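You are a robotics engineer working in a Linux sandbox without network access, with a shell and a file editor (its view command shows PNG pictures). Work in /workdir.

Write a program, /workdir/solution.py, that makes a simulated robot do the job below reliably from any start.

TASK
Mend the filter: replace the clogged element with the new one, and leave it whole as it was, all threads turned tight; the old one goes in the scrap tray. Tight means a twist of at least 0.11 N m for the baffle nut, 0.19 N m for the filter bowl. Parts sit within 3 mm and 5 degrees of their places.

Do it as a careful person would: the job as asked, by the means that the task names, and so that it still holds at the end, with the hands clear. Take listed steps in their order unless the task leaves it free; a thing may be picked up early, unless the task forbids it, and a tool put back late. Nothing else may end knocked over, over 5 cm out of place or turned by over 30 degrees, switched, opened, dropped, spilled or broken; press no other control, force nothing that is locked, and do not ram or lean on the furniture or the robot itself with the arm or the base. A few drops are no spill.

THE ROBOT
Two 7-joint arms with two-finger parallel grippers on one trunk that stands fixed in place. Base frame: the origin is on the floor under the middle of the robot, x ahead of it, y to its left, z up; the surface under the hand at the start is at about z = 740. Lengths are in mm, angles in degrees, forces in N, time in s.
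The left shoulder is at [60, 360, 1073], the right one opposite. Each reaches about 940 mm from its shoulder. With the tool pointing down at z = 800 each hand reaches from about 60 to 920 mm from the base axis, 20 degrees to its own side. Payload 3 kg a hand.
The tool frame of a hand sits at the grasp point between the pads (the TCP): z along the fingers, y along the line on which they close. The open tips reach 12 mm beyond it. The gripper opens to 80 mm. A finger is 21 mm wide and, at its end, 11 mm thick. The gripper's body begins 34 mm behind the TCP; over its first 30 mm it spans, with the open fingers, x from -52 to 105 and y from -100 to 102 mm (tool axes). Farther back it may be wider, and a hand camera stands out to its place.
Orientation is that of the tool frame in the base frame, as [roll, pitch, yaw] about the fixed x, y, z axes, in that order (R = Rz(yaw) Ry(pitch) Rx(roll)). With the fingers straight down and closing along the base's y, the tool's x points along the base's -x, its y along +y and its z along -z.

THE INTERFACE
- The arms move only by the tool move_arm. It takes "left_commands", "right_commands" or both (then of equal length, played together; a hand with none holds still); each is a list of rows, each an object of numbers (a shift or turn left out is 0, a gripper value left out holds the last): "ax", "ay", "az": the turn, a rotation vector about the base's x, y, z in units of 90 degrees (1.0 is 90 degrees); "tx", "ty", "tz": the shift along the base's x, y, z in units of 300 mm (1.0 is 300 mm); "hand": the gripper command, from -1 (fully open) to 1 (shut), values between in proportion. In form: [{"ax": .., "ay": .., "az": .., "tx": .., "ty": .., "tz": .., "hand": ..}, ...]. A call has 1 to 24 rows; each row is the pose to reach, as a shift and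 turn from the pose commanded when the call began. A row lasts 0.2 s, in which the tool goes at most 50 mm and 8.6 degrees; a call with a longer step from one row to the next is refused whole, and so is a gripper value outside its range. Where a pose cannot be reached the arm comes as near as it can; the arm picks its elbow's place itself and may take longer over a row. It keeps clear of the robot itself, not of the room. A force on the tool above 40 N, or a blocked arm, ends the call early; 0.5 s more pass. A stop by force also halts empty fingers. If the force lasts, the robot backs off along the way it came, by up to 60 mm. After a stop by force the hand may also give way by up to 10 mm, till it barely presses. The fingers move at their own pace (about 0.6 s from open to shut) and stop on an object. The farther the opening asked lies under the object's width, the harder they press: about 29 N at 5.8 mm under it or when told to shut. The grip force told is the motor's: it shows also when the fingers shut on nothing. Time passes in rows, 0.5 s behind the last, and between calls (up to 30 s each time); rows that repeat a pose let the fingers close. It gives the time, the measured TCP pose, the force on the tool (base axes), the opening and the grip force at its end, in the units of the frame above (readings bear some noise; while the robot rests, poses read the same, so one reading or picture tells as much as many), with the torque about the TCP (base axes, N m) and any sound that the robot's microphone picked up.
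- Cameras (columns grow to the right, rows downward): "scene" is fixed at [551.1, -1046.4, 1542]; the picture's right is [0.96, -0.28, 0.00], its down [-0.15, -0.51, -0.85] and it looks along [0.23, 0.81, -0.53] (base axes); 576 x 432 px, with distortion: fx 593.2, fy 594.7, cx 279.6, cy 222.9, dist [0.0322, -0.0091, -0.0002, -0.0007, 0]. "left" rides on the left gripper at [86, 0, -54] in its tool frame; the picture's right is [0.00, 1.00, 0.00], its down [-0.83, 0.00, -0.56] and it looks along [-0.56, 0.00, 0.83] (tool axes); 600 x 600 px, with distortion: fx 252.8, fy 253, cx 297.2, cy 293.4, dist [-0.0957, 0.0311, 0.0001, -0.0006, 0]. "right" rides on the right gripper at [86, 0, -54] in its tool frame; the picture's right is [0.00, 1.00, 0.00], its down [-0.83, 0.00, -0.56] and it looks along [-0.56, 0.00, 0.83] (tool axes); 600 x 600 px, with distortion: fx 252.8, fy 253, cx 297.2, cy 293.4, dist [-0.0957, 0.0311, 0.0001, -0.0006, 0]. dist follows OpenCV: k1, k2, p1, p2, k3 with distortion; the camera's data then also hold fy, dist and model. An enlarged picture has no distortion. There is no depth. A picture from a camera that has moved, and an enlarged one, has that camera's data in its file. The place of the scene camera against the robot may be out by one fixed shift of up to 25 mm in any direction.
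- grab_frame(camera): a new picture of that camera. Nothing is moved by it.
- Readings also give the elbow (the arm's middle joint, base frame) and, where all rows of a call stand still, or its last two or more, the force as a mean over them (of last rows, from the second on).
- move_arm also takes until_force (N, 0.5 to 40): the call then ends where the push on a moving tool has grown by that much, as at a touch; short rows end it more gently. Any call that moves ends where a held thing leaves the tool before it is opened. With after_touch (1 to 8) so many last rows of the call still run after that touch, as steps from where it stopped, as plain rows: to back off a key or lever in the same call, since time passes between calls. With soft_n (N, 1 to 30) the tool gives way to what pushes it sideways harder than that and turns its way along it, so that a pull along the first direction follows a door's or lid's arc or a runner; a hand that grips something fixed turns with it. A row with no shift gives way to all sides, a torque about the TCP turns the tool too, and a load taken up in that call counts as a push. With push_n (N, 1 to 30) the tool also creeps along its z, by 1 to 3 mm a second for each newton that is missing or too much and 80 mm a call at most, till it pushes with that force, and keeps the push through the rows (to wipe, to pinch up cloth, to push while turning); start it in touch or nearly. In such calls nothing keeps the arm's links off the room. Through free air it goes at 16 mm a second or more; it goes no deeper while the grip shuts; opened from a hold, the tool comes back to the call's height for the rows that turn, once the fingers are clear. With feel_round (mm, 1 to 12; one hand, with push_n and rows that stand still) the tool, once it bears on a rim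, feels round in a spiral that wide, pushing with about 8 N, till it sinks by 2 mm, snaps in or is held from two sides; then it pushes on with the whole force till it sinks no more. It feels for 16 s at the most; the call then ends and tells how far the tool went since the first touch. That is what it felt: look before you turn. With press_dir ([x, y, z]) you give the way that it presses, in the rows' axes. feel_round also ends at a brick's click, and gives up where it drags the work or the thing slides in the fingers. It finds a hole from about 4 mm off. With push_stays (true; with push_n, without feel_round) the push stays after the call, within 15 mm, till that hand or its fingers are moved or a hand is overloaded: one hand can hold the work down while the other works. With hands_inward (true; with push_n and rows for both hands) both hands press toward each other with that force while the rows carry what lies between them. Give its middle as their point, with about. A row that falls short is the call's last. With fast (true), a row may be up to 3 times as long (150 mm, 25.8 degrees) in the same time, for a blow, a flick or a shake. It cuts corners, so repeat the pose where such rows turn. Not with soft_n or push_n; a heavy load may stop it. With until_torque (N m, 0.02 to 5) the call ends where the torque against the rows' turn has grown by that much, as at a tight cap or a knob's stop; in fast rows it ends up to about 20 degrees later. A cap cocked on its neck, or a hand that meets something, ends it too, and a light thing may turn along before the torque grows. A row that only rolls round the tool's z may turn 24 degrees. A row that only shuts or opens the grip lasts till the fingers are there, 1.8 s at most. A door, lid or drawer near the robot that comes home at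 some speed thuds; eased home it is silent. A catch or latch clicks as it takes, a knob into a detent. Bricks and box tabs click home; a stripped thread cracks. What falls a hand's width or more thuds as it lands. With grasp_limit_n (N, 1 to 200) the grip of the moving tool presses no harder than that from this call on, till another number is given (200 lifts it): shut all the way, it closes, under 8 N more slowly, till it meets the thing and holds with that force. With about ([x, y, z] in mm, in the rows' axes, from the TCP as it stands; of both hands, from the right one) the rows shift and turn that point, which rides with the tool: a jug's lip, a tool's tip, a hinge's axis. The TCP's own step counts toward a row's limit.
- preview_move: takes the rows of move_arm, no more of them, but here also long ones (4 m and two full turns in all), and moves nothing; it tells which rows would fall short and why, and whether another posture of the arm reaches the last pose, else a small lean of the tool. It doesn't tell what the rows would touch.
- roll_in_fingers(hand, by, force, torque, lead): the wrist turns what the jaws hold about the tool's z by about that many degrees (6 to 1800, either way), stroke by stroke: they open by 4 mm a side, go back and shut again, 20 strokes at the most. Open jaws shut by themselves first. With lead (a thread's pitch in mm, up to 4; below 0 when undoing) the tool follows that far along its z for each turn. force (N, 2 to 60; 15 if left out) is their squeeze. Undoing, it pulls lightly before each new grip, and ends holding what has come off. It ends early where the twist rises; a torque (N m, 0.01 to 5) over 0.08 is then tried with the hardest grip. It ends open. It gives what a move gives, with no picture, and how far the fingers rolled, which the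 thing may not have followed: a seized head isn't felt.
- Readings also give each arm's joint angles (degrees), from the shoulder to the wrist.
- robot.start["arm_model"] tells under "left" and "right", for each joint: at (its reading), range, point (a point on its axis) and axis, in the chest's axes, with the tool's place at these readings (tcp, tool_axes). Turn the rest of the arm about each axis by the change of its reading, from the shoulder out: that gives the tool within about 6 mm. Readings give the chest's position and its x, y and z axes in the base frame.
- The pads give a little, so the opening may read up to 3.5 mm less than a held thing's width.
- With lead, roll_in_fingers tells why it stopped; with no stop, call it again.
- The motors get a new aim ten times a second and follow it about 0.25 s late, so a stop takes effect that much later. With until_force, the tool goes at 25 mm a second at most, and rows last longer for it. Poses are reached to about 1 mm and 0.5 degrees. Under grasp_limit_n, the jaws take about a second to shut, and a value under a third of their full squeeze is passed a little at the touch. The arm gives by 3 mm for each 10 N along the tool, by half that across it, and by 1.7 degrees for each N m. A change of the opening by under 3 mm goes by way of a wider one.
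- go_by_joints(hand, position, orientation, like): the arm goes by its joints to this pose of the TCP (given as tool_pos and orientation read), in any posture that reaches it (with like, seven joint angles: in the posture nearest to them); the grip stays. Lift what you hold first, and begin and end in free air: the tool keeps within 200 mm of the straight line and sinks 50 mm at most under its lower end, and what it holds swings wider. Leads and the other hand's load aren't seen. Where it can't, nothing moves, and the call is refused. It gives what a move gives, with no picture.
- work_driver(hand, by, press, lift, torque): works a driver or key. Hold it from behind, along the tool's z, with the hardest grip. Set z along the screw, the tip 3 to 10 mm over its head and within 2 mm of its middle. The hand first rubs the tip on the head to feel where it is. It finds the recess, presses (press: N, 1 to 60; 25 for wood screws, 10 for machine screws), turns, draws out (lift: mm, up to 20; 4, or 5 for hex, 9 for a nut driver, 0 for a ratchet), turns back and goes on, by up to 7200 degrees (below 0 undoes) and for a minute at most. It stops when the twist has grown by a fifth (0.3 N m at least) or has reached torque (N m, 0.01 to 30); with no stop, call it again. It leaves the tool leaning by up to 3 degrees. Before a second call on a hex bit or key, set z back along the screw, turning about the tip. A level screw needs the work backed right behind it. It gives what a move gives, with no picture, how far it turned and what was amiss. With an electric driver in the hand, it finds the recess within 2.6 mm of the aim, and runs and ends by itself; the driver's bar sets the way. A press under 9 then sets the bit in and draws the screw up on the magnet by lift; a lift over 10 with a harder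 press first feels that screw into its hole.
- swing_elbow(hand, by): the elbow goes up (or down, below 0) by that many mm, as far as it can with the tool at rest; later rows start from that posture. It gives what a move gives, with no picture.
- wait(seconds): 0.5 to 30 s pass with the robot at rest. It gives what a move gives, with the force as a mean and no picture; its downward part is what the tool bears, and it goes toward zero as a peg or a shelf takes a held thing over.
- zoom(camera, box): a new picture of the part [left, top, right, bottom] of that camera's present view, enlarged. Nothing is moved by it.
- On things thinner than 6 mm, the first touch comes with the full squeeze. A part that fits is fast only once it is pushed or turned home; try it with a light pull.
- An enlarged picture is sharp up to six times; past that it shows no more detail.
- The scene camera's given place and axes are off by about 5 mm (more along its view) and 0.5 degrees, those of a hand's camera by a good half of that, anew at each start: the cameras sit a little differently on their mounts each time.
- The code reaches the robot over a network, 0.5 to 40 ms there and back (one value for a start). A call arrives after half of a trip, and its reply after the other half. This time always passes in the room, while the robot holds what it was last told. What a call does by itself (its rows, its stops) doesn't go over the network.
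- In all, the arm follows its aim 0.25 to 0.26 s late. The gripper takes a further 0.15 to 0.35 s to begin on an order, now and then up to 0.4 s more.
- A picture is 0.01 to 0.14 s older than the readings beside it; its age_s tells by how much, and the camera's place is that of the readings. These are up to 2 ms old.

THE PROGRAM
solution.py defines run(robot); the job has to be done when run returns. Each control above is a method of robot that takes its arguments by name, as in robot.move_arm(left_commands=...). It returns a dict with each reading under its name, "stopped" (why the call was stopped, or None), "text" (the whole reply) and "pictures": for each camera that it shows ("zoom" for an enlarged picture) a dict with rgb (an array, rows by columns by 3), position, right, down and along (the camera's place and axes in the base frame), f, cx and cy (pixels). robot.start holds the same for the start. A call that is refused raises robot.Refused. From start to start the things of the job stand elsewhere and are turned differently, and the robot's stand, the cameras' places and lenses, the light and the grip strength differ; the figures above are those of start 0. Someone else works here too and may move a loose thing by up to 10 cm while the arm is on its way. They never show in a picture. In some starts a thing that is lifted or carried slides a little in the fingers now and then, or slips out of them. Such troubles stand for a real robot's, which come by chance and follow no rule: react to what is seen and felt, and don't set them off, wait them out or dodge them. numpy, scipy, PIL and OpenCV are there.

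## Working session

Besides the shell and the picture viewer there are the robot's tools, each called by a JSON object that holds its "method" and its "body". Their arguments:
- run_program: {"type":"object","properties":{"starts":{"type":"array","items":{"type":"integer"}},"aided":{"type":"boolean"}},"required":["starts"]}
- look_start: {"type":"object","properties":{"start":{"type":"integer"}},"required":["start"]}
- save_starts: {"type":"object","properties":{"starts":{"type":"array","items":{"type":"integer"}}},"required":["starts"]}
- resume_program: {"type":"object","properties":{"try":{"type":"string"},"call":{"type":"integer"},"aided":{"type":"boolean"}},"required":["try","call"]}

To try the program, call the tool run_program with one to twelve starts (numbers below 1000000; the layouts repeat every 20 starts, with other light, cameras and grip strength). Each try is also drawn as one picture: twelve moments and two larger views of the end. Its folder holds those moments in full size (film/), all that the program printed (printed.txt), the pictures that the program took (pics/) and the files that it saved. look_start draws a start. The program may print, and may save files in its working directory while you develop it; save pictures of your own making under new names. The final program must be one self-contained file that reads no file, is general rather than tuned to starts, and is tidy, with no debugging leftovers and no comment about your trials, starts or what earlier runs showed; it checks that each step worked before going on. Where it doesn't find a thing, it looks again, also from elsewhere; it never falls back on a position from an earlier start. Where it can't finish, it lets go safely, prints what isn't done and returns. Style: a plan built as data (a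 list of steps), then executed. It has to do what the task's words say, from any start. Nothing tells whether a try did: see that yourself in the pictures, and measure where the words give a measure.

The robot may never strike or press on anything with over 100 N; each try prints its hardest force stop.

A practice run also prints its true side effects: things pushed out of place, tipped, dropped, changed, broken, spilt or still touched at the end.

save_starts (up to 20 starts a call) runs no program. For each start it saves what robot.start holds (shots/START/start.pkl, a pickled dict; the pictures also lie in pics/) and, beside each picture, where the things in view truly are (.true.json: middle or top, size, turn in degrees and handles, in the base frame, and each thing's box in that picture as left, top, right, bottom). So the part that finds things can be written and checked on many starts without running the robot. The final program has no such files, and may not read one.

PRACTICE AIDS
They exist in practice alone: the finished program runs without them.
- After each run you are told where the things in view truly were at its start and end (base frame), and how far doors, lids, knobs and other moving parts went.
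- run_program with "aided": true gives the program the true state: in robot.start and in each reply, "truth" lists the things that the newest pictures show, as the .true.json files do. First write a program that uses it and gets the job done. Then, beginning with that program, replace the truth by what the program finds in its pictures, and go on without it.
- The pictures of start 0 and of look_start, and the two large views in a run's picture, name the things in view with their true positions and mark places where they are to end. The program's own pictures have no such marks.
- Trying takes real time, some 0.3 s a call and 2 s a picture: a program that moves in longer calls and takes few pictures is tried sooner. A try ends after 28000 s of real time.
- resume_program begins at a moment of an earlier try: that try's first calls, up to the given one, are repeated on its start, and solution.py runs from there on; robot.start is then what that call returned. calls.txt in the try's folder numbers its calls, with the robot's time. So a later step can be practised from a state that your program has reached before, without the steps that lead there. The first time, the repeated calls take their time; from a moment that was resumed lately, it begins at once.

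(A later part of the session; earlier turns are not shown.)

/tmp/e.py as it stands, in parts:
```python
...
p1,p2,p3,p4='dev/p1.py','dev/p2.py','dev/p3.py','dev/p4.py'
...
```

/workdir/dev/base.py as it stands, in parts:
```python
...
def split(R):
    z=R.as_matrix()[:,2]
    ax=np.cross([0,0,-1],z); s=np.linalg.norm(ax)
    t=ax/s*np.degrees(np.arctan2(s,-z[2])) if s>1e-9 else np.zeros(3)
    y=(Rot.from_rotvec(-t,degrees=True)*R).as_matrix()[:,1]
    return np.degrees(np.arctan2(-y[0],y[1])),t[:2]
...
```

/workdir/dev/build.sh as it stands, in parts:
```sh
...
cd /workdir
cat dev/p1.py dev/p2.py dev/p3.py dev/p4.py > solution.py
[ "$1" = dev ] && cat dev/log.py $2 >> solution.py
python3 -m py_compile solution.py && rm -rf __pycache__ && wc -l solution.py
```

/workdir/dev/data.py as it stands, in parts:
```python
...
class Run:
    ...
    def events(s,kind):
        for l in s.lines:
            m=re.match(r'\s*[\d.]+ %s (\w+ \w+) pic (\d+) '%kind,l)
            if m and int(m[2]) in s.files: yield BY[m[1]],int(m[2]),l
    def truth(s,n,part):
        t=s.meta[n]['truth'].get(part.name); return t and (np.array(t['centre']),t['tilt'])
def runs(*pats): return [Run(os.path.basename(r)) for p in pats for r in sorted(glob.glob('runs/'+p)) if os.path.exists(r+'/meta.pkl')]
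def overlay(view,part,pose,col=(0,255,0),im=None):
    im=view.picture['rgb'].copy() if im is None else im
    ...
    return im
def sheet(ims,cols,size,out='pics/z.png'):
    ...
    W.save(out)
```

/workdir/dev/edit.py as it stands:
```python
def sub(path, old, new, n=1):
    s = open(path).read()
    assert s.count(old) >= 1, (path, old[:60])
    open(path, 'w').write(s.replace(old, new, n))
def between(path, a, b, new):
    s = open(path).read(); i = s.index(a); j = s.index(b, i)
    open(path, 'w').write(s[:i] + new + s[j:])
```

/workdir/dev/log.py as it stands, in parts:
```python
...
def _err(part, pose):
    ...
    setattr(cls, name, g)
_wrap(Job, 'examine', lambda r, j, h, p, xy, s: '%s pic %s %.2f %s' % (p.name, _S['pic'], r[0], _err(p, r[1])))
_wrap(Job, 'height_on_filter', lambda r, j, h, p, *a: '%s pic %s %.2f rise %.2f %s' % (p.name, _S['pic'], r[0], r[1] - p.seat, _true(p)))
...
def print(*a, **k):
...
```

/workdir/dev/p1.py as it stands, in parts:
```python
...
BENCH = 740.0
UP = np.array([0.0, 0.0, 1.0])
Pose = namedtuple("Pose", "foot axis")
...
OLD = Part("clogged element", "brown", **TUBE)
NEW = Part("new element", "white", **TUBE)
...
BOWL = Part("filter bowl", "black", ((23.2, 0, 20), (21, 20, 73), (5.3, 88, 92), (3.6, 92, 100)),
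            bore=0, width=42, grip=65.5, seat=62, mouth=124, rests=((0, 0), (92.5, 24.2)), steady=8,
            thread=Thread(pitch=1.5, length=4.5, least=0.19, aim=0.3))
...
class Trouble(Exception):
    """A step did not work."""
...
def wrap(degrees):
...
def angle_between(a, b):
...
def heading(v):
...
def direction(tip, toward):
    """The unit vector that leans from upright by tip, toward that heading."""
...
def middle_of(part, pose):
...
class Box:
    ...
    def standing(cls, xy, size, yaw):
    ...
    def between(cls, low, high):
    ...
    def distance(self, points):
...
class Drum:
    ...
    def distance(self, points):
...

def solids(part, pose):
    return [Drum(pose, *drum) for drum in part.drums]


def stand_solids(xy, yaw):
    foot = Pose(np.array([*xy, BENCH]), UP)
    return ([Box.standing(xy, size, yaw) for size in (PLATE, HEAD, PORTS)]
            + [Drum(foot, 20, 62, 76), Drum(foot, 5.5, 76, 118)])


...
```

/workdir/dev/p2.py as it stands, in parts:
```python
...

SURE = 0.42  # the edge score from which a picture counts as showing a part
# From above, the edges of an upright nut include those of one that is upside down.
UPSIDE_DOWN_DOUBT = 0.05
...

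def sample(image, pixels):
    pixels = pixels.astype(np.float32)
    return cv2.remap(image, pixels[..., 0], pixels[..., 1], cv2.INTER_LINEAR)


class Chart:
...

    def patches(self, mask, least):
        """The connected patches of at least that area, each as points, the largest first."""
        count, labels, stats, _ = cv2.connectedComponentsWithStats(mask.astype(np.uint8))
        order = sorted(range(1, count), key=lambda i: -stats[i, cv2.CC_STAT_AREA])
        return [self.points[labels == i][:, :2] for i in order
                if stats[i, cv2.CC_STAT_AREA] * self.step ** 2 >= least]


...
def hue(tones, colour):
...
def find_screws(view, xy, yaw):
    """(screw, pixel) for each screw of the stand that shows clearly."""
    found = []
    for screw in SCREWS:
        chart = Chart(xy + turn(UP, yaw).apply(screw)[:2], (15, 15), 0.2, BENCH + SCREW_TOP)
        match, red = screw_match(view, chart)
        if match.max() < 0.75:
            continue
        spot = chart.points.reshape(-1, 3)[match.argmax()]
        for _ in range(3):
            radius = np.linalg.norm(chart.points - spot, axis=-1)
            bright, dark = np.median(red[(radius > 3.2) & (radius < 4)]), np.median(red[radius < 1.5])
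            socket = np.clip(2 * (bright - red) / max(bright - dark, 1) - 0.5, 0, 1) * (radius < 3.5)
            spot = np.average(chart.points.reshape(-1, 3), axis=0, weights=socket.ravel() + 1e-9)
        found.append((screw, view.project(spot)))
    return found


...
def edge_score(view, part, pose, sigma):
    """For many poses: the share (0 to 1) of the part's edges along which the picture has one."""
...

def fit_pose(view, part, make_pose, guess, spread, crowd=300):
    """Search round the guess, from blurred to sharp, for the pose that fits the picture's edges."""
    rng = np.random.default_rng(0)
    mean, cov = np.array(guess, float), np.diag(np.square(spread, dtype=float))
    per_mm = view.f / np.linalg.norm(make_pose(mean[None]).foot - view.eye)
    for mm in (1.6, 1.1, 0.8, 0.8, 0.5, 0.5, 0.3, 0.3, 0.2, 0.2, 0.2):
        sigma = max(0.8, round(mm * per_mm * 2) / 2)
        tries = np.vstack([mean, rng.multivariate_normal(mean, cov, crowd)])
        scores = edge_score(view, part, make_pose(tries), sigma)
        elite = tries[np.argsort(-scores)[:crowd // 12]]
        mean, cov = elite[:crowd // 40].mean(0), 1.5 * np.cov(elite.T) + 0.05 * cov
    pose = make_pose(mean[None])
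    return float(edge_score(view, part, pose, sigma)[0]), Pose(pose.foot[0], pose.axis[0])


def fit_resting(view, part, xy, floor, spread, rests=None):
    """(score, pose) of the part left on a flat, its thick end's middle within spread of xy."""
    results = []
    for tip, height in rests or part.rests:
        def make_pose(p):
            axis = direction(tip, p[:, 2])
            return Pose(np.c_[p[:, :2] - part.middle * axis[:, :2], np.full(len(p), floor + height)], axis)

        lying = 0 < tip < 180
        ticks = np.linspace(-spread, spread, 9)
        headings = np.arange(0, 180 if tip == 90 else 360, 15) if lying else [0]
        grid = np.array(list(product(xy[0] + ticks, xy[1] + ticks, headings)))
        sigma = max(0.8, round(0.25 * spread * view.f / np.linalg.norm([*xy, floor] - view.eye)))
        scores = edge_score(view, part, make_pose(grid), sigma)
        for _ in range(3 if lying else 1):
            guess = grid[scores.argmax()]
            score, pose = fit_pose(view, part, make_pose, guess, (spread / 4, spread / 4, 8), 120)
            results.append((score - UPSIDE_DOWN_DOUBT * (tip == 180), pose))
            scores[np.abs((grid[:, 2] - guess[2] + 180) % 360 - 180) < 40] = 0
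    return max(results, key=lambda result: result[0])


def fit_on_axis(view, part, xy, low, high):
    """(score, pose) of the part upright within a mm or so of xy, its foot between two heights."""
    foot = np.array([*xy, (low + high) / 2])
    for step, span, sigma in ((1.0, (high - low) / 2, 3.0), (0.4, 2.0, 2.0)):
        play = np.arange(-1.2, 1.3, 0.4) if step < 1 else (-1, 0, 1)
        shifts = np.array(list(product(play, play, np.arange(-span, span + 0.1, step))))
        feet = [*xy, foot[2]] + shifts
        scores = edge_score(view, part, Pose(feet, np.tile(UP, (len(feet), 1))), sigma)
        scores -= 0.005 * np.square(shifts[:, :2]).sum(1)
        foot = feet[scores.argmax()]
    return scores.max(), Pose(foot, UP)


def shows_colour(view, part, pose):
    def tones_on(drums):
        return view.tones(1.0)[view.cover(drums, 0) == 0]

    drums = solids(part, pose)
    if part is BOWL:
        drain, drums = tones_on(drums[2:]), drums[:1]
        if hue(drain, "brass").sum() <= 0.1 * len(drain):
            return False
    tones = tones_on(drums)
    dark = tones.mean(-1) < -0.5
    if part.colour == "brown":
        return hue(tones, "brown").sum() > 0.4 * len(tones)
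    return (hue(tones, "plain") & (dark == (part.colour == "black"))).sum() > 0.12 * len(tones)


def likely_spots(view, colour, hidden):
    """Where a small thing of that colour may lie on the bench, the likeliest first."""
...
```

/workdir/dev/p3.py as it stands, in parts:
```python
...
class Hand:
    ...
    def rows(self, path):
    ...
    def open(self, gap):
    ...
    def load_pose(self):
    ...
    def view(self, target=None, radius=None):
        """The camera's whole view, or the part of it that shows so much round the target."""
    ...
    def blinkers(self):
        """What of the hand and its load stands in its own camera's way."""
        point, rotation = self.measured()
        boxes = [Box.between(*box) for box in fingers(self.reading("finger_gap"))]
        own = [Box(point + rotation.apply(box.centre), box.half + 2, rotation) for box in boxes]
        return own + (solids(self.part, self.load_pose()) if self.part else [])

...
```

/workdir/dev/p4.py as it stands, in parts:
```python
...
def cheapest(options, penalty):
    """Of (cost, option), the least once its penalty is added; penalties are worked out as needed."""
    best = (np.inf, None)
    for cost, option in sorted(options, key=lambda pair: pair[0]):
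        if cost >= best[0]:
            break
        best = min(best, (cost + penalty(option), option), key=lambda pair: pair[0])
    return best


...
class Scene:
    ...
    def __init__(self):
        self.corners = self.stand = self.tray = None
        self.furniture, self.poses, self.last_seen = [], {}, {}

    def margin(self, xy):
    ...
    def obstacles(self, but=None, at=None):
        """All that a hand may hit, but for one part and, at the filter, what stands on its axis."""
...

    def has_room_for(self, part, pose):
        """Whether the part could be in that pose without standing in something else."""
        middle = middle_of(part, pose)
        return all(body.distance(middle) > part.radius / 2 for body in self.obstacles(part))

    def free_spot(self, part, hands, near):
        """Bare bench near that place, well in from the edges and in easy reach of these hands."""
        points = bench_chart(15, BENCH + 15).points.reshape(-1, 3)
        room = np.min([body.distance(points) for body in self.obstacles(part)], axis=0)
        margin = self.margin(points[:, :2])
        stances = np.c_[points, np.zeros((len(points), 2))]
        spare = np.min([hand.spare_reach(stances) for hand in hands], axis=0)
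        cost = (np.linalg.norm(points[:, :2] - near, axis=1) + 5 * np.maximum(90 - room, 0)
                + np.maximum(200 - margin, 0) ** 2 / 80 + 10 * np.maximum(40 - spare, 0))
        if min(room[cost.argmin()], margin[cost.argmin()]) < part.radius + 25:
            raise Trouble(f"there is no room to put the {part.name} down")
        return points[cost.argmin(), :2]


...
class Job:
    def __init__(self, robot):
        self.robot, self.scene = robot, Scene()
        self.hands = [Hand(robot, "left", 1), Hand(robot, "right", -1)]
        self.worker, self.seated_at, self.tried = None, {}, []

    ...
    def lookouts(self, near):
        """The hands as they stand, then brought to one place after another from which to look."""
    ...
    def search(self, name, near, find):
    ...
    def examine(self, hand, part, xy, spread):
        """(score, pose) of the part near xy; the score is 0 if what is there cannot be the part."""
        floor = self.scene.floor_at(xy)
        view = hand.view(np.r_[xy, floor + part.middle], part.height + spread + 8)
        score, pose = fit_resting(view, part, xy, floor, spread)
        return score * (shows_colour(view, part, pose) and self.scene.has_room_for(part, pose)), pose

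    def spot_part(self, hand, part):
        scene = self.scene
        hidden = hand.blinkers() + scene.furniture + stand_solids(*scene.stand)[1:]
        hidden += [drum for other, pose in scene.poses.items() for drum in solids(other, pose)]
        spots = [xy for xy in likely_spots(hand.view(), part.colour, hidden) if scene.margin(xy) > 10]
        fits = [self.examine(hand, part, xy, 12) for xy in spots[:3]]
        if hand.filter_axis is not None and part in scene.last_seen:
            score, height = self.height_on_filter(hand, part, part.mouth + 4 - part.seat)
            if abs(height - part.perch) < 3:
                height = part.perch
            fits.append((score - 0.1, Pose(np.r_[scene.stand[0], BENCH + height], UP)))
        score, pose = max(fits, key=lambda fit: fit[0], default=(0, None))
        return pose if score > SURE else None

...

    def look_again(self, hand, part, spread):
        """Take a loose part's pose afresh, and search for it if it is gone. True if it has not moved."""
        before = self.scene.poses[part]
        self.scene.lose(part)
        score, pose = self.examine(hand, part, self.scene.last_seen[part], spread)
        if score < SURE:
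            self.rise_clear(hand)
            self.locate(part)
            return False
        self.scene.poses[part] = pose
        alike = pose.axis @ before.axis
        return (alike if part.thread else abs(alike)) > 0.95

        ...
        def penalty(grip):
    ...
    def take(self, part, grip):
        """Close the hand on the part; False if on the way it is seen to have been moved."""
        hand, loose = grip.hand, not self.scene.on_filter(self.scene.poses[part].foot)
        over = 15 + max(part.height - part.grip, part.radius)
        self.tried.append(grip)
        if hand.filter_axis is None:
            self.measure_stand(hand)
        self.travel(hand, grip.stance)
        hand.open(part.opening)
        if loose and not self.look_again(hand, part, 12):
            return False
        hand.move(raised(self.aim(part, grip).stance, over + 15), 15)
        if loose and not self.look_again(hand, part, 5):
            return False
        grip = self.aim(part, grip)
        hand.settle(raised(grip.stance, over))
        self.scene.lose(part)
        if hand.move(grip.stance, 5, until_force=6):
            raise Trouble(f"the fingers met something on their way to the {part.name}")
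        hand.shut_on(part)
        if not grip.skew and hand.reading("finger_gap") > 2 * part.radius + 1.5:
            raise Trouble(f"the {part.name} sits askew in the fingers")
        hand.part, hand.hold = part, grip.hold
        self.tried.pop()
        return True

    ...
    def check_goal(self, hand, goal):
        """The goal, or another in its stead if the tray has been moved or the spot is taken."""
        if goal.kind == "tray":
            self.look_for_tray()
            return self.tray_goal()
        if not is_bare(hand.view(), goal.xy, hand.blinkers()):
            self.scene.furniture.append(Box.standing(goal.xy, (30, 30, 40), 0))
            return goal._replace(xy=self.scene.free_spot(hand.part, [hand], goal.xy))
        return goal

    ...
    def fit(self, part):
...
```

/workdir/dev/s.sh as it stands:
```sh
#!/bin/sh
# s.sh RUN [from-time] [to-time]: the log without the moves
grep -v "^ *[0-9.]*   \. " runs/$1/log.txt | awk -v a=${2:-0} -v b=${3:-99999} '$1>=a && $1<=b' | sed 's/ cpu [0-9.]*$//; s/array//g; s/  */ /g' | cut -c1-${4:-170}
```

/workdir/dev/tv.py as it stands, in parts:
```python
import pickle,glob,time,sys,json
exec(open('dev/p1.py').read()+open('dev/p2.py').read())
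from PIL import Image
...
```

View /workdir/pics/z.png

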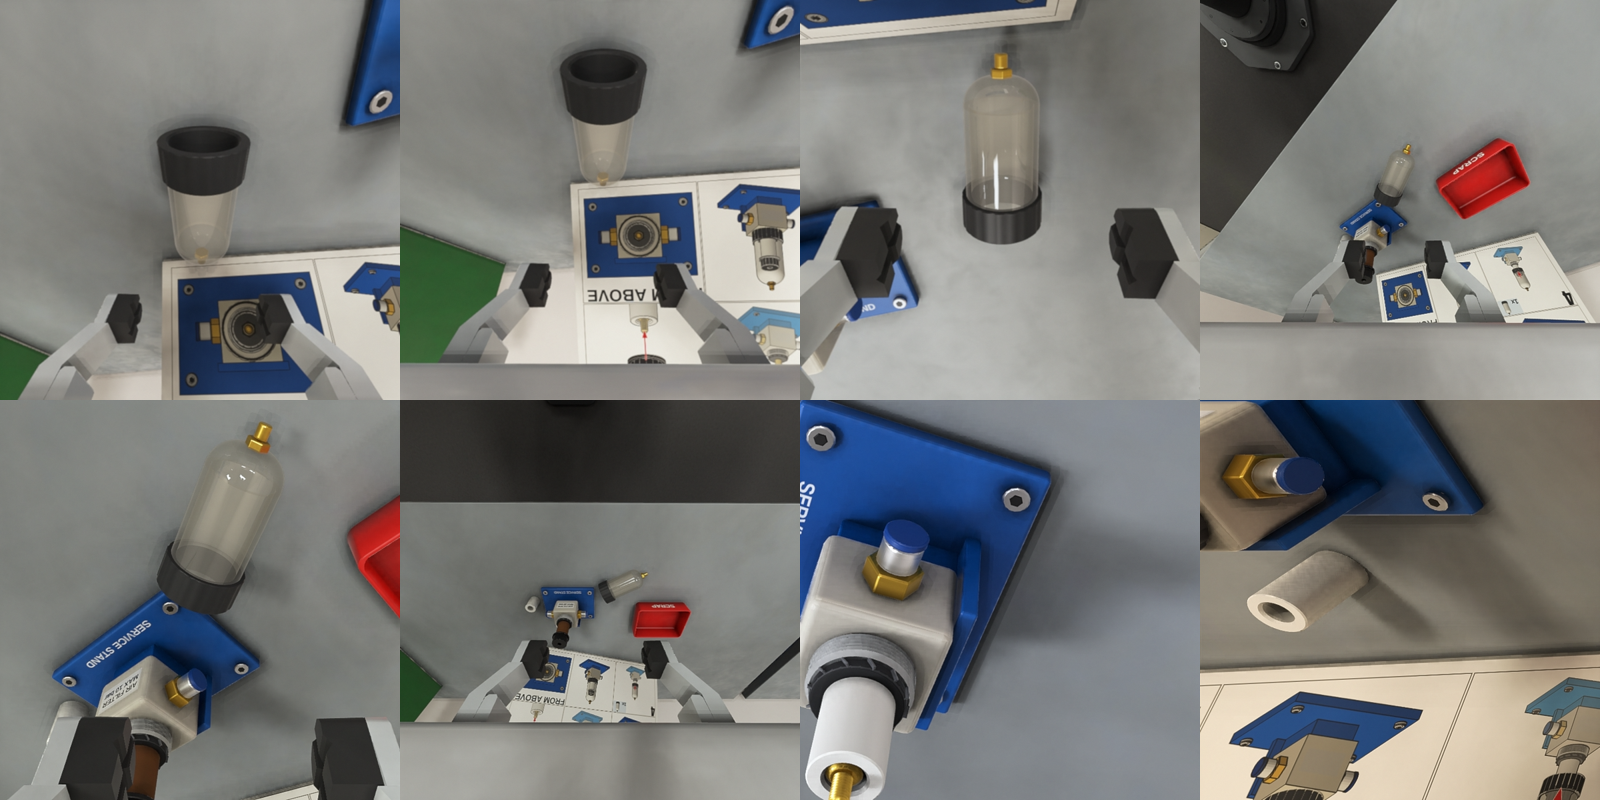

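```bash
cd /workdir && cp -r dev dev_old_3 && python3 - <<'E'
exec(open('dev/edit.py').read())
sub('dev/p1.py','''def solids(part, pose):
    return [Drum(pose, *drum) for drum in part.drums]''','''def solids(part, pose, margin=0):
    return [Drum(pose, radius + margin, low - margin, high + margin) for radius, low, high in part.drums]''')
sub('dev/p3.py','solids(self.part, self.load_pose()) if','solids(self.part, self.load_pose(), 4) if')
sub('dev/p2.py','''SURE = 0.42  # the edge score from which a picture counts as showing a part
''','''# The edge scores from which a picture counts as showing a part, and as showing it beyond doubt.
LIKELY, SURE = 0.42, 0.52
''')
sub('dev/p2.py','''    """(score, pose) of the part left on a flat, its thick end's middle within spread of xy."""
    results = []
    for tip, height in rests or part.rests:''','''    """(score, pose) for each way the part may rest, its thick end's middle within spread of xy."""
    for tip, height in part.rests:''')
sub('dev/p2.py','floor, spread, rests=None)','floor, spread)')
sub('dev/p2.py','results.append((score - UPSIDE_DOWN_DOUBT * (tip == 180), pose))','yield score - UPSIDE_DOWN_DOUBT * (tip == 180), pose')
sub('dev/p2.py','''    return max(results, key=lambda result: result[0])
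''','')
sub('dev/p2.py','''        if hue(drain, "brass").sum() <= 0.1 * len(drain):
''','''        behind_wall = angle_between(pose.axis, view.eye - pose.foot) > 110
        if not behind_wall and hue(drain, "brass").sum() <= 0.1 * len(drain):
''')
s=open('dev/p4.py').read().replace('SURE','LIKELY'); open('dev/p4.py','w').write(s)
sub('dev/p4.py','''        middle = middle_of(part, pose)
        return all(body.distance(middle) > part.radius / 2 for body in self.obstacles(part))
''','''        return all(body.distance(drum.centre) > drum.radius / 2 - 3
                   for body, drum in product(self.obstacles(part), solids(part, pose)))
''')
sub('dev/p4.py','''        self.furniture, self.poses, self.last_seen = [], {}, {}
''','''        self.furniture, self.taken, self.poses, self.last_seen = [], [], {}, {}
''')
sub('dev/p4.py','for body in self.obstacles(part)], axis=0)','for body in self.obstacles(part) + self.taken], axis=0)')
sub('dev/p4.py','self.scene.furniture.append(Box.standing(goal.xy','self.scene.taken.append(Box.standing(goal.xy')
sub('dev/p4.py','''        score, pose = fit_resting(view, part, xy, floor, spread)
        return score * (shows_colour(view, part, pose) and self.scene.has_room_for(part, pose)), pose
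''','''        score, pose = best(fit for fit in fit_resting(view, part, xy, floor, spread)
                           if self.scene.has_room_for(part, fit[1]))
        return (score, pose) if pose and shows_colour(view, part, pose) else (0, None)
''')
between('dev/p4.py','''        score, pose = max(fits, key=lambda fit: fit[0], default=(0, None))''','    def look_again','''        return fits

    def locate(self, part):
        """The part's pose. A faint sighting, or one that led nowhere before, is the last resort."""
        if part in self.scene.poses:
            return self.scene.poses[part]
        fits, earlier = [], self.found_at.setdefault(part, [])
        for hand in self.lookouts(self.scene.last_seen.get(part, self.scene.stand[0])):
            for score, pose in self.spot_part(hand, part):
                if score > LIKELY:
                    again = any(np.linalg.norm(middle_of(part, pose) - old) < 10 for old in earlier)
                    fits.append((min(score, SURE - 0.1 * (1 - score)) if again else score, pose))
            if best(fits)[0] > SURE:
                break
        if not fits:
            raise Trouble(f"the {part.name} was not found")
        pose = self.scene.poses[part] = best(fits)[1]
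        earlier.append(middle_of(part, pose))
        return pose

''')
sub('dev/p4.py','self.worker, self.seated_at, self.tried = None, {}, []','self.worker, self.seated_at, self.found_at, self.tried = None, {}, {}, []')
sub('dev/p2.py','''def shows_colour(''','''def best(fits):
    return max(fits, key=lambda fit: fit[0], default=(0, None))


def shows_colour(''')
sub('dev/p4.py','''    best = (np.inf, None)
    for cost, option in sorted(options, key=lambda pair: pair[0]):
        if cost >= best[0]:
            break
        best = min(best, (cost + penalty(option), option), key=lambda pair: pair[0])
    return best
''','''    least = (np.inf, None)
    for cost, option in sorted(options, key=lambda pair: pair[0]):
        if cost >= least[0]:
            break
        least = min(least, (cost + penalty(option), option), key=lambda pair: pair[0])
    return least
''')
sub('dev/log.py',"r[0], _err(p, r[1])))","r[0], _err(p, r[1]) if r[1] else xy))")
E
grep -n "best" dev/p2.py | head -20
cat > /tmp/t.py <<'E'
exec(open('dev/data.py').read())
r=Run('021_start217')
for n0,n in ((48,49),(71,72),(75,76),(79,80)):
    v=r.view(n0); m=r.meta[n0]
    sp=likely_spots(v,'black',stand_solids([765,50],0)[1:]); print(sp[:4])
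    xy=min(sp,key=lambda s:np.linalg.norm(s-[722,140]))
    for sc,p in fit_resting(r.view(n),BOWL,xy,BENCH,12): print(n,round(sc,2),p.foot,p.foot+50*p.axis)
E
python3 /tmp/t.py
```

```text
115:    best = (0, None, None)
122:        if score.max() > best[0]:
123:            best = (score.max(), chart.points.reshape(-1, 3)[score.argmax()], yaw)
124:    score, foot, yaw = best
186:    best = (0, None, None)
191:        if score.max() > best[0]:
192:            best = (score.max(), chart.points.reshape(-1, 3)[score.argmax(), :2], yaw)
193:    return best[1:] if best[0] > 0.6 else None
321:def best(fits):
[array([722., 118.]), array([1016.,   40.]), array([906., 102.]), array([1140.,  234.])]
49 0.4 [735.5 104.1 740. ] [735.5 104.1 790. ]
49 0.44 [703.7 140.1 764.2] [738.2 103.9 762. ]
49 0.32 [733.9 125.4 764.2] [731.1  75.5 762. ]
49 0.41 [699.1 106.6 764.2] [749.  105.4 762. ]
[array([ 900., -128.]), array([736., 120.]), array([1010.,   44.]), array([900., 114.])]
72 0.4 [727.  122.1 740. ] [727.  122.1 790. ]
72 0.44 [726.1 119.2 764.2] [765.   87.8 762. ]
72 0.38 [723.5 124.4 764.2] [731.5  75.1 762. ]
72 0.45 [720.9 117.6 764.2] [759.8  86.3 762. ]
[array([736., 120.]), array([ 900., -126.]), array([1140.,  228.]), array([916., 130.])]
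76 0.4 [727.1 122.2 740. ] [727.1 122.2 790. ]
76 0.44 [727.7 122.4 764.2] [759.4  83.8 762. ]
76 0.36 [724.1 123.7 764.2] [732.2  74.4 762. ]
76 0.44 [720.4 116.1 764.2] [761.3  87.3 762. ]
[array([ 898., -128.]), array([736., 120.]), array([1104.,   62.]), array([1140.,  228.])]
80 0.39 [727.  121.9 740. ] [727.  121.9 790. ]
80 0.44 [725.9 119.2 764.2] [764.9  87.9 762. ]
80 0.37 [720.2 126.7 764.2] [729.8  77.7 762. ]
80 0.44 [724.6 117.9 764.2] [764.1  87.3 762. ]
```

```bash
cd /workdir && python3 - <<'E'
exec(open('dev/edit.py').read())
sub('dev/p2.py','''def best(fits):
    return max(fits, key=lambda fit: fit[0], default=(0, None))


''','')
sub('dev/p2.py','''def sample(image, pixels):''','''def best(fits):
    """Of (score, finding), the one with the highest score."""
    return max(fits, key=lambda fit: fit[0], default=(0, None))


def sample(image, pixels):''')
sub('dev/p2.py','''    def patches(self, mask, least):''','''    def peak(self, image):
        return self.points.reshape(-1, 3)[image.argmax()]

    def patches(self, mask, least):''')
sub('dev/p2.py','''    best = (0, None, None)
    for yaw in np.arange(-40, 41, 1.0):''','''    fits = []
    for yaw in np.arange(-40, 41, 1.0):''')
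sub('dev/p2.py','''        if score.max() > best[0]:
            best = (score.max(), chart.points.reshape(-1, 3)[score.argmax()], yaw)
    score, foot, yaw = best
''','''        fits.append((score.max(), (chart.peak(score), yaw)))
    score, (foot, yaw) = best(fits)
''')
sub('dev/p2.py','''    best = (0, None, None)
    for yaw in np.arange(-90, 90, 1.5):''','''    fits = []
    for yaw in np.arange(-90, 90, 1.5):''')
sub('dev/p2.py','''        if score.max() > best[0]:
            best = (score.max(), chart.points.reshape(-1, 3)[score.argmax(), :2], yaw)
    return best[1:] if best[0] > 0.6 else None
''','''        fits.append((score.max(), (chart.peak(score)[:2], yaw)))
    score, stand = best(fits)
    return stand if score > 0.6 else None
''')
sub('dev/p2.py','spot = chart.points.reshape(-1, 3)[match.argmax()]','spot = chart.peak(match)')
sub('dev/p4.py','self.examine(hand, part, xy, 12) for xy in spots[:3]','self.examine(hand, part, xy, part.radius + 2) for xy in spots[:3]')
E
cat > /tmp/t.py <<'E'
exec(open('dev/data.py').read())
r=Run('021_start217')
for n0,n in ((48,49),(71,72),(75,76),(79,80),(82,83)):
    v=r.view(n0); m=r.meta[n0]
    sp=likely_spots(v,'black',stand_solids([765,50],0)[1:]); print(sp[:4])
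    xy=min(sp,key=lambda s:np.linalg.norm(s-[722,140]))
    for sc,p in fit_resting(r.view(n),BOWL,xy,BENCH,25): print(n,round(sc,2),p.foot,p.foot+50*p.axis)
E
python3 /tmp/t.py
```

```text
[array([722., 118.]), array([1016.,   40.]), array([906., 102.]), array([1140.,  234.])]
49 0.39 [728.6 115.5 740. ] [728.6 115.5 790. ]
49 0.45 [702.6 139.6 764.2] [738.1 104.4 762. ]
49 0.48 [741.5  97.2 764.2] [732.7  48.  762. ]
49 0.47 [708.1  81.7 764.2] [756.6  93.6 762. ]
[array([ 900., -128.]), array([736., 120.]), array([1010.,   44.]), array([900., 114.])]
72 0.4 [727.  122.1 740. ] [727.  122.1 790. ]
72 0.49 [742.7  98.2 764.2] [732.6  49.3 762. ]
72 0.36 [730.8 115.7 764.2] [770.   84.7 762. ]
72 0.49 [707.3  81.3 764.2] [755.7  94.  762. ]
[array([736., 120.]), array([ 900., -126.]), array([1140.,  228.]), array([916., 130.])]
76 0.4 [727.  122.2 740. ] [727.  122.2 790. ]
76 0.48 [710.9 147.4 764.2] [741.  107.6 762. ]
76 0.5 [742.5  98.6 764.2] [732.5  49.6 762. ]
76 0.47 [706.6  80.4 764.2] [754.7  93.9 762. ]
[array([ 898., -128.]), array([736., 120.]), array([1104.,   62.]), array([1140.,  228.])]
80 0.39 [727.  121.9 740. ] [727.  121.9 790. ]
80 0.48 [710.9 147.  764.2] [741.4 107.4 762. ]
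80 0.5 [742.9  98.4 764.2] [732.7  49.5 762. ]
80 0.48 [706.   80.5 764.2] [753.9  94.8 762. ]
[array([ 958., -542.]), array([940., 298.]), array([710., 144.]), array([1112.,  210.])]
83 0.33 [717.3  61.  740. ] [717.3  61.  790. ]
83 0.43 [711.2 115.6 764.2] [753.8  89.4 762. ]
83 0.41 [731.7 119.2 764.2] [778.5 136.7 762. ]
83 0.42 [740.1 108.8 764.2] [729.8  59.9 762. ]
```

```bash
cd /workdir && cat > /tmp/t.py <<'E'
exec(open('dev/data.py').read())
r=Run('021_start217'); ims=[]
for n in (49,72,76,83,86):
    v=r.view(n); c=r.truth(n,BOWL)[0]
    def mk(p):
        ax=direction(92.5,p[:,2]); return Pose(np.c_[p[:,:2]-50*ax[:,:2],np.full(len(p),764.2)],ax)
    sc,p=fit_pose(v,BOWL,mk,[*c[:2],113],(2,2,4),120); print(n,sc,p.foot,heading(p.axis),[round(float(edge_score(v,BOWL,Pose(p.foot[None],p.axis[None]),s)[0]),2) for s in (1,2,4,8,12)], v.f/np.linalg.norm(c-v.eye)); ims.append(overlay(v,BOWL,p))
sheet(ims,3,450)
E
python3 /tmp/t.py
```

```text
49 0.5903532730905633 [714.4 123.3 764.2] 110.47300223068214 [0.62, 0.67, 0.69, 0.69, 0.66] 2.7347024655794367
72 0.5836831343801399 [722.1 128.8 764.2] 117.2077946015271 [0.61, 0.66, 0.69, 0.68, 0.67] 2.815939847811749
76 0.5830246774773848 [722.1 128.8 764.2] 117.27942815394819 [0.61, 0.66, 0.69, 0.68, 0.67] 2.812223175129125
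83 0.13492199226661963 [734.4 120.8 764.2] 123.99084862479123 [0.14, 0.17, 0.19, 0.19, 0.18] 1.3396333482399456
86 0.5756356490285773 [723.  128.2 764.2] 117.17548178103179 [0.62, 0.69, 0.71, 0.7, 0.7] 2.5879730670821557
```

View /workdir/pics/z.png

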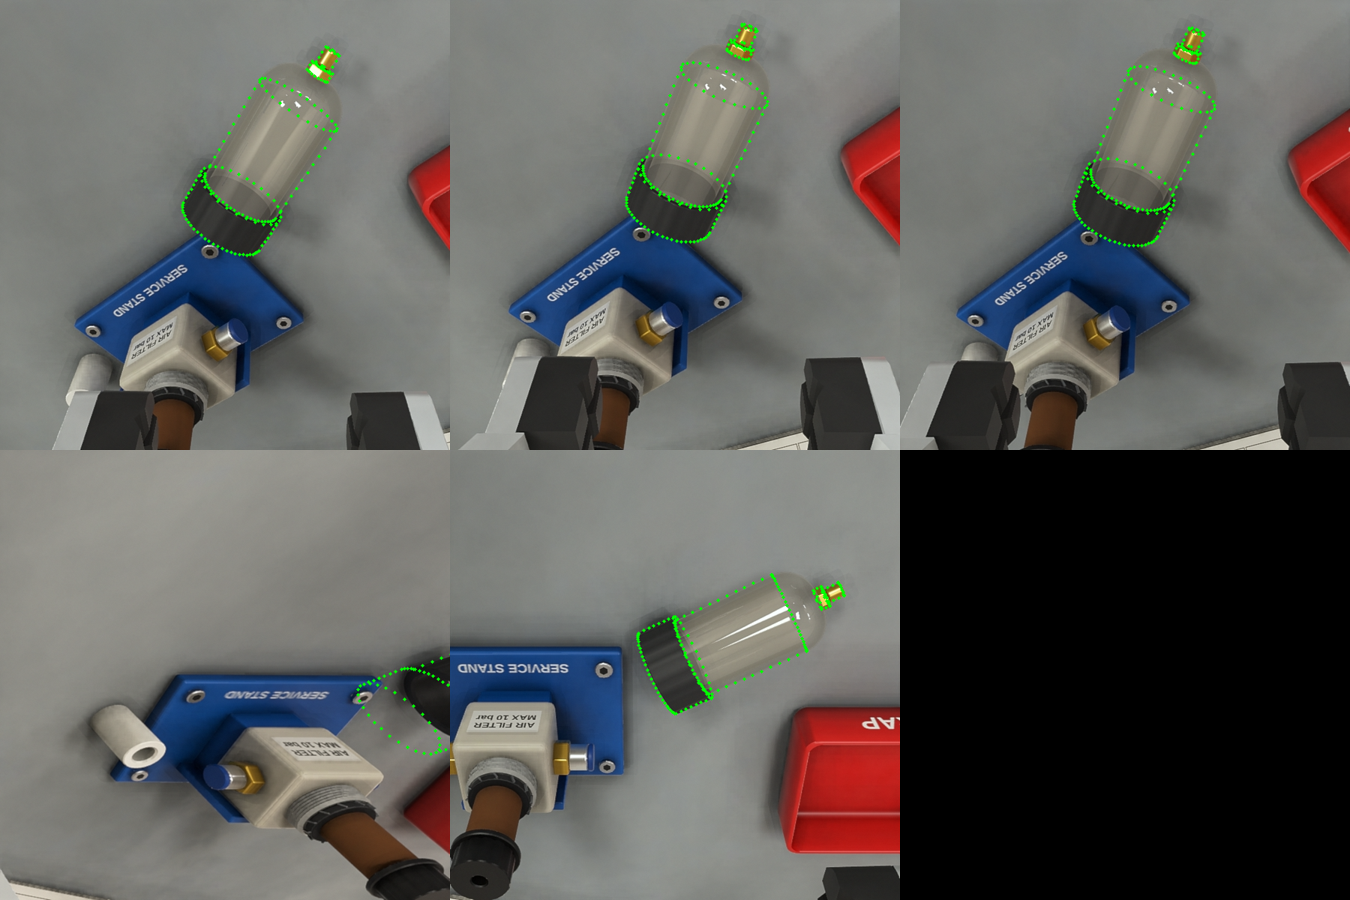

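```bash
cd /workdir && python3 - <<'E'
exec(open('dev/edit.py').read())
between('dev/p4.py','    def has_room_for','    def free_spot','')
sub('dev/p4.py','''        score, pose = best(fit for fit in fit_resting(view, part, xy, floor, spread)
                           if self.scene.has_room_for(part, fit[1]))
''','''        score, pose = best(fit_resting(view, part, xy, floor, spread, self.scene.obstacles(part)))
''')
sub('dev/p2.py','floor, spread):','floor, spread, obstacles):')
sub('dev/p2.py','''        scores = edge_score(view, part, make_pose(grid), sigma)
''','''        scores = edge_score(view, part, make_pose(grid), sigma) * has_room(part, make_pose(grid), obstacles)
''')
sub('dev/p2.py','''            yield score - UPSIDE_DOWN_DOUBT * (tip == 180), pose
''','''            if has_room(part, pose, obstacles):
                yield score - UPSIDE_DOWN_DOUBT * (tip == 180), pose
''')
sub('dev/p1.py','''def stand_solids(''','''def has_room(part, pose, obstacles):
    """For one pose or many: whether the part could be there without standing in something else."""
    return np.all([body.distance(drum.centre) > min(drum.radius, drum.half) - 9
                   for body, drum in product(obstacles, solids(part, pose))], axis=0)


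def stand_solids(''')
E
cat > /tmp/t.py <<'E'
exec(open('dev/data.py').read())
r=Run('021_start217')
for spread in (12,18,25):
  for n0,n in ((48,49),(71,72),(75,76),(79,80)):
    v=r.view(n0); m=r.meta[n0]
    sp=likely_spots(v,'black',stand_solids([765,50],0)[1:])
    xy=min(sp,key=lambda s:np.linalg.norm(s-[722,140]))
    sc,p=best(fit_resting(r.view(n),BOWL,xy,BENCH,spread,stand_solids([765,50],0))); print(spread,n,round(sc,2),p.foot,p.foot+50*p.axis)
E
python3 /tmp/t.py
```

```text
12 49 0.59 [714.4 123.3 764.2] [696.9 170.1 762. ]
12 72 0.4 [727.  122.1 740. ] [727.  122.1 790. ]
12 76 0.4 [727.1 122.2 740. ] [727.1 122.2 790. ]
12 80 0.39 [727.  121.9 740. ] [727.  121.9 790. ]
18 49 0.4 [735.5 104.1 740. ] [735.5 104.1 790. ]
18 72 0.43 [757.  132.5 764.2] [740.   85.5 762. ]
18 76 0.58 [722.1 128.8 764.2] [699.2 173.2 762. ]
18 80 0.39 [727.  121.9 740. ] [727.  121.9 790. ]
25 49 0.39 [728.6 115.5 740. ] [728.6 115.5 790. ]
25 72 0.4 [727.  122.1 740. ] [727.  122.1 790. ]
25 76 0.4 [727.  122.2 740. ] [727.  122.2 790. ]
25 80 0.39 [727.  121.9 740. ] [727.  121.9 790. ]
```

```bash
cd /workdir && cat > /tmp/t.py <<'E'
exec(open('dev/data.py').read())
import time
def fr(view, part, xy, floor, spread, obstacles, mm, starts, nt):
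    for tip, height in part.rests:
        def make_pose(p):
            axis = direction(tip, p[:, 2])
            return Pose(np.c_[p[:, :2] - part.middle * axis[:, :2], np.full(len(p), floor + height)], axis)
        lying = 0 < tip < 180
        ticks = np.linspace(-spread, spread, nt)
        headings = np.arange(0, 180 if tip == 90 else 360, 12) if lying else [0]
        grid = np.array(list(product(xy[0] + ticks, xy[1] + ticks, headings)))
        sigma = max(0.8, round(mm * view.f / np.linalg.norm([*xy, floor] - view.eye)))
        scores = edge_score(view, part, make_pose(grid), sigma) * has_room(part, make_pose(grid), obstacles)
        for _ in range(starts if lying else 1):
            guess = grid[scores.argmax()]
            score, pose = fit_pose(view, part, make_pose, guess, (3, 3, 8), 120)
            if has_room(part, pose, obstacles): yield score, pose
            scores[np.abs((grid[:, 2] - guess[2] + 180) % 360 - 180) < 40] = 0
r=Run('021_start217')
for spread,mm,starts,nt in ((12,3,6,9),(18,1.5,3,13),(18,1.5,5,13),(18,1.0,4,13),(24,1.5,5,15)):
  o=[];t=time.time()
  for n0,n in ((48,49),(71,72),(75,76),(79,80)):
    v=r.view(n0); m=r.meta[n0]
    sp=likely_spots(v,'black',stand_solids([765,50],0)[1:])
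    xy=min(sp,key=lambda s:np.linalg.norm(s-[722,140]))
    sc,p=best(fr(r.view(n),BOWL,xy,BENCH,spread,stand_solids([765,50],0),mm,starts,nt)); o.append(round(sc,2))
  print(spread,mm,starts,nt,o,(time.time()-t)/4)
E
python3 /tmp/t.py
```

```text
12 3 6 9 [0.59, 0.4, 0.4, 0.39] 2.998274505138397
18 1.5 3 13 [0.59, 0.58, 0.58, 0.58] 2.7619621753692627
18 1.5 5 13 [0.59, 0.58, 0.58, 0.58] 3.287474811077118
18 1.0 4 13 [0.59, 0.58, 0.58, 0.58] 3.224836766719818
24 1.5 5 15 [0.59, 0.58, 0.58, 0.58] 3.8504462838172913
```

```bash
cd /workdir && python3 - <<'E'
exec(open('dev/edit.py').read())
between('dev/p2.py','def fit_resting','def fit_on_axis','''def fit_resting(view, part, xy, floor, spread, obstacles):
    """(score, pose) for each way the part may rest, its thick end's middle within spread of xy."""
    ticks = np.arange(-spread, spread + 1, 3)
    sigma = max(0.8, round(1.5 * view.f / np.linalg.norm([*xy, floor] - view.eye)))
    for tip, height in part.rests:
        def make_pose(rows):
            axis = direction(tip, rows[:, 2])
            feet = np.c_[rows[:, :2] - part.middle * axis[:, :2], np.full(len(rows), floor + height)]
            return Pose(feet, axis)

        lying = 0 < tip < 180
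        headings = np.arange(0, 180 if tip == 90 else 360, 12) if lying else [0]
        grid = np.array(list(product(xy[0] + ticks, xy[1] + ticks, headings)))
        poses = make_pose(grid)
        scores = edge_score(view, part, poses, sigma) * has_room(part, poses, obstacles)
        for _ in range(3 if lying else 1):
            guess = grid[scores.argmax()]
            score, pose = fit_pose(view, part, make_pose, guess, (2.5, 2.5, 8))
            if has_room(part, pose, obstacles):
                yield score - UPSIDE_DOWN_DOUBT * (tip == 180), pose
            scores[np.abs(wrap(grid[:, 2] - guess[2])) < 40] = 0


''')
sub('dev/p2.py','guess, spread, crowd=300)','guess, spread, crowd=120)')
sub('dev/p4.py','self.examine(hand, part, xy, part.radius + 2) for xy in spots[:3]','self.examine(hand, part, xy, 18) for xy in spots[:3]')
sub('dev/p4.py','self.look_again(hand, part, 5)','self.look_again(hand, part, 6)')
E
cat > dev/reg.py <<'E'
exec(open('/workdir/dev/data.py').read())
import time
def one(name):
    r=Run(name); rng=np.random.default_rng(1); out=[]
    st=[l for l in r.lines if 'measure_stand' in l][0]; c=np.array([float(x) for x in re.findall(r'\[(.*?)\]',st)[1].split()])
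    for part,n,l in r.events('examine'):
        m=re.search(r'pic \d+ (-?[\d.]+) at \[(.*?)\] tip (\d+) err \[(.*?)\] truetilt (\d+)',l)
        if not m: continue
        at=np.array([float(x) for x in m[2].split()]); err=np.array([float(x) for x in m[4].split()]); old=float(m[1]); true=np.linalg.norm(err)<8
        if part is BOWL and 45<int(m[3])<135 or (not true and old<0.3) or (true and old>0.58 and rng.random()<0.6): continue
        floor=744 if part is OLD and at[2]>758 else 740
        v=r.view(n); t=time.time(); sc,p=best(fit_resting(v,part,at[:2]+rng.uniform(-9,9,2),floor,18,stand_solids(c,0)))
        ok=p is not None and shows_colour(v,part,p)
        e=np.linalg.norm(p.foot+p.axis*part.height/2-(at-err)) if p else -1
        out.append((name,n,part.name,true,old,round(sc*ok,2),round(np.linalg.norm(err),1),round(e,1),time.time()-t))
    return out
if __name__=='__main__':
    from multiprocessing import Pool
    names=[r.run for r in runs(*sys.argv[1:])]
    with Pool() as P: R=sum(P.map(one,names,1),[])
    T=[r for r in R if r[3]]; print(len(T),'true; mean time',np.mean([r[8] for r in R]))
    for r in T:
        if abs(r[4]-r[5])>0.03 or r[7]>r[6]+0.7: print(r[:8])
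    print('false',sorted([(float(r[5]),r[4],r[0][-3:],r[1],r[2][:3]) for r in R if not r[3]],reverse=True)[:14])
E
time python3 dev/reg.py '021*'
```

```text
54 true; mean time 1.6668267957866192
('021_start213', 147, 'new element', np.True_, 0.57, np.float64(0.0), np.float64(0.6), np.float64(23.6))
('021_start215', 135, 'new element', np.True_, 0.4, np.float64(0.68), np.float64(4.5), np.float64(0.4))
('021_start215', 167, 'baffle nut', np.True_, 0.61, np.float64(0.65), np.float64(0.5), np.float64(0.8))
('021_start217', 244, 'baffle nut', np.True_, 0.65, np.float64(0.61), np.float64(0.7), np.float64(1.0))
('021_start220', 147, 'new element', np.True_, 0.43, np.float64(0.64), np.float64(4.6), np.float64(0.7))
('021_start220', 151, 'new element', np.True_, 0.44, np.float64(0.63), np.float64(4.6), np.float64(0.6))
('021_start220', 153, 'new element', np.True_, 0.5, np.float64(0.39), np.float64(0.5), np.float64(4.6))
('021_start221', 161, 'baffle nut', np.True_, 0.68, np.float64(0.61), np.float64(0.4), np.float64(0.4))
('021_start222', 135, 'new element', np.True_, 0.39, np.float64(0.62), np.float64(4.7), np.float64(1.8))
false [(0.52, 0.46, '216', 180, 'new'), (0.52, 0.39, '215', 140, 'new'), (0.51, 0.46, '216', 192, 'new'), (0.49, 0.46, '216', 214, 'new'), (0.49, 0.45, '216', 208, 'new'), (0.37, 0.37, '220', 11, 'new'), (0.32, 0.33, '219', 142, 'new'), (0.0, 0.46, '216', 219, 'new'), (0.0, 0.45, '216', 204, 'new'), (0.0, 0.33, '216', 186, 'new')]
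real	0m57.260s
user	1m42.587s
sys	0m4.172s
```

```bash
cd /workdir && dev/s.sh 021_start220 250 330; dev/s.sh 021_start215 240 300;  cat > /tmp/t.py <<'E'
exec(open('dev/data.py').read())
ims=[]
for run,n in (('021_start213',147),('021_start220',147),('021_start220',153),('021_start215',135),('021_start222',135),('021_start215',140)):
    r=Run(run); v=r.view(n); c=r.truth(n,NEW)[0]; p=Pose(c-16*UP,UP)
    print(run,n,[(round(s,2),(q.foot-p.foot).round(1)) for s,q in fit_resting(v,NEW,c[:2]+[4,-5],740,12,[Box([0,0,0],[1,1,1])])])
    ims.append(overlay(v,NEW,p))
sheet(ims,3,450)
E
python3 /tmp/t.py
```

```text
 257.1 examine clogged element pic 142 0.70 at [808.3 115. 760. ] tip 0 err [ 0.3 -1. 0. ] truetilt 0
 257.1 STEP put the new element on the stem
 262.3 can_reach True [ 836.5 -292.6 764. 140. 0. ] [ 765.2 -100.5 840. 70. 0. ]
 262.3 choose_grip right [ 836.5 -292.6 764. 140. 0. ] slant -0 skew 0 -> filter [ 765.2 -100.5]
 268.6 examine new element pic 147 0.43 at [ 835.1 -291.4 751.5] tip 90 err [-0.9 -0.4 -4.5] truetilt 0
 268.6 can_reach True [ 838.5 -294.4 755.1 138.5 0. ] [ 790. -480. 755. -10. 0.]
 268.6 choose_grip right [ 838.5 -294.4 755.1 138.5 0. ] slant 90 skew 0 -> shift [ 790. -480.]
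 274.9 examine new element pic 151 0.44 at [ 835.1 -290.9 751.5] tip 90 err [-0.9 0.1 -4.5] truetilt 0
 277.3 examine new element pic 153 0.50 at [ 835.8 -291.5 756. ] tip 0 err [-0.2 -0.5 0. ] truetilt 0
 277.3 can_reach True [ 835.8 -291.5 764. 170. 0. ] [ 765.2 -100.5 840. 70. 0. ]
 277.3 choose_grip right [ 835.8 -291.5 764. 170. 0. ] slant -0 skew 0 -> filter [ 765.2 -100.5]
 282.0 examine new element pic 157 0.64 at [ 835.5 -291.5 756. ] tip 0 err [-0.5 -0.5 0. ] truetilt 0
 284.6 examine new element pic 159 0.54 at [ 835.6 -291.4 756. ] tip 0 err [-0.4 -0.4 0. ] truetilt 0
 304.1 is_down True foot -0.7 true (([ 765., -101., 832.]), 0)
 309.8 height_on_filter new element pic 175 0.71 rise -1.20 (([ 765., -100., 832.]), 0)
 309.8 STEP put the baffle nut on
 309.8 can_reach True [ 773.5 -375.2 756.5 70. 0. ] [ 765.2 -100.5 870.5 70. 0. ]
 309.8 choose_grip right [ 773.5 -375.2 756.5 70. 0. ] slant -0 skew 0 -> filter [ 765.2 -100.5]
 315.2 examine baffle nut pic 179 0.66 at [ 773.9 -375.2 748. ] tip 0 err [-0.1 -1.2 0. ] truetilt 0
 318.8 examine baffle nut pic 181 0.64 at [ 774. -375.9 748. ] tip 0 err [ 0. -1.9 0. ] truetilt 0
 243.5 can_reach True [ 849.2 -242.8 764. 150. 8. ] [765.5 -49.4 840. 100. 8. ]
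 243.5 choose_grip right [ 849.2 -242.8 764. 150. 8. ] slant 8 skew 0 -> filter [765.6 -49.9]
 249.9 examine new element pic 135 0.40 at [ 847. -241.9 751.5] tip 90 err [ 0. 0.1 -4.5] truetilt 0
 252.3 examine new element pic 138 0.72 at [ 847.1 -242.1 756. ] tip 0 err [ 0.1 -0.1 0. ] truetilt 0
 252.3 examine new element pic 139 0.19 at [591.9 58. 751.5] tip 90 err [-255.1 300. -4.5] truetilt 0
 252.3 examine new element pic 140 0.39 at [ 567.6 -122.2 751.5] tip 90 err [-279.4 119.8 -4.5] truetilt 0
 252.3 height_on_filter new element pic 141 0.43 rise 46.80 (([ 847., -242., 756.]), 0)
 252.3 can_reach True [ 846.6 -242.1 764. 180. 8. ] [765.5 -49.4 840. 100. 8. ]
 252.3 choose_grip right [ 846.6 -242.1 764. 180. 8. ] slant 8 skew 0 -> filter [765.6 -49.9]
 259.3 examine new element pic 145 0.68 at [ 846.8 -242.2 756. ] tip 0 err [-0.2 -0.2 0. ] truetilt 0
 262.1 examine new element pic 147 0.60 at [ 846.5 -242.1 756. ] tip 0 err [-0.5 -0.1 0. ] truetilt 0
 280.9 is_down True foot -0.2 true (([765., -50., 832.]), 0)
 287.8 height_on_filter new element pic 163 0.71 rise 0.80 (([766., -50., 832.]), 0)
 287.8 STEP put the baffle nut on
 287.8 can_reach True [ 774.7 -330.8 756.5 60. 0. ] [765.6 -49.9 870.5 70. 0. ]
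 287.8 choose_grip right [ 774.7 -330.8 756.5 60. 0. ] slant -0 skew 0 -> filter [765.6 -49.9]
 293.0 examine baffle nut pic 167 0.61 at [ 774.5 -330.8 748. ] tip 0 err [0.5 0.2 0. ] truetilt 0
 296.9 examine baffle nut pic 169 0.64 at [ 774.3 -331. 748. ] tip 0 err [0.3 0. 0. ] truetilt 0
021_start213 147 [(0.58, array([ 0.6, -0.1,  0. ])), (0.32, array([-15.3,  -2.8,  11.5])), (0.4, array([16.3,  0.5, 11.5])), (0.39, array([ 17.8, -18.3,  11.5]))]
021_start220 147 [(0.25, array([ 12.7, -11.8,   0. ])), (0.43, array([ 11.1, -11. ,  11.5])), (0.26, array([  5.1, -18.4,  11.5])), (0.43, array([-12.8,  10.2,  11.5]))]
021_start220 153 [(0.5, array([-0.2, -0.6,  0. ])), (0.38, array([ 11.3, -11.9,  11.5])), (0.31, array([-12.1,   8.4,  11.5])), (0.23, array([  9.4, -21.4,  11.5]))]
021_start215 135 [(0.69, array([-0.2,  0.1,  0. ])), (0.39, array([13.3, -8.4, 11.5])), (0.37, array([-15. ,   6.7,  11.5])), (0.43, array([12.6, -8.8, 11.5]))]
021_start222 135 [(0.62, array([-1.7,  0.7,  0. ])), (0.35, array([11.6, -8. , 11.5])), (0.39, array([-14.6,   9.5,  11.5])), (0.27, array([  7.4, -16.3,  11.5]))]
021_start215 140 [(0.0, array([ -1.7, -21.5,   0. ])), (0.0, array([-15.1, -12.8,  11.5])), (0.0, array([-15.1, -12.8,  11.5])), (0.0, array([-15.1, -12.8,  11.5]))]
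```

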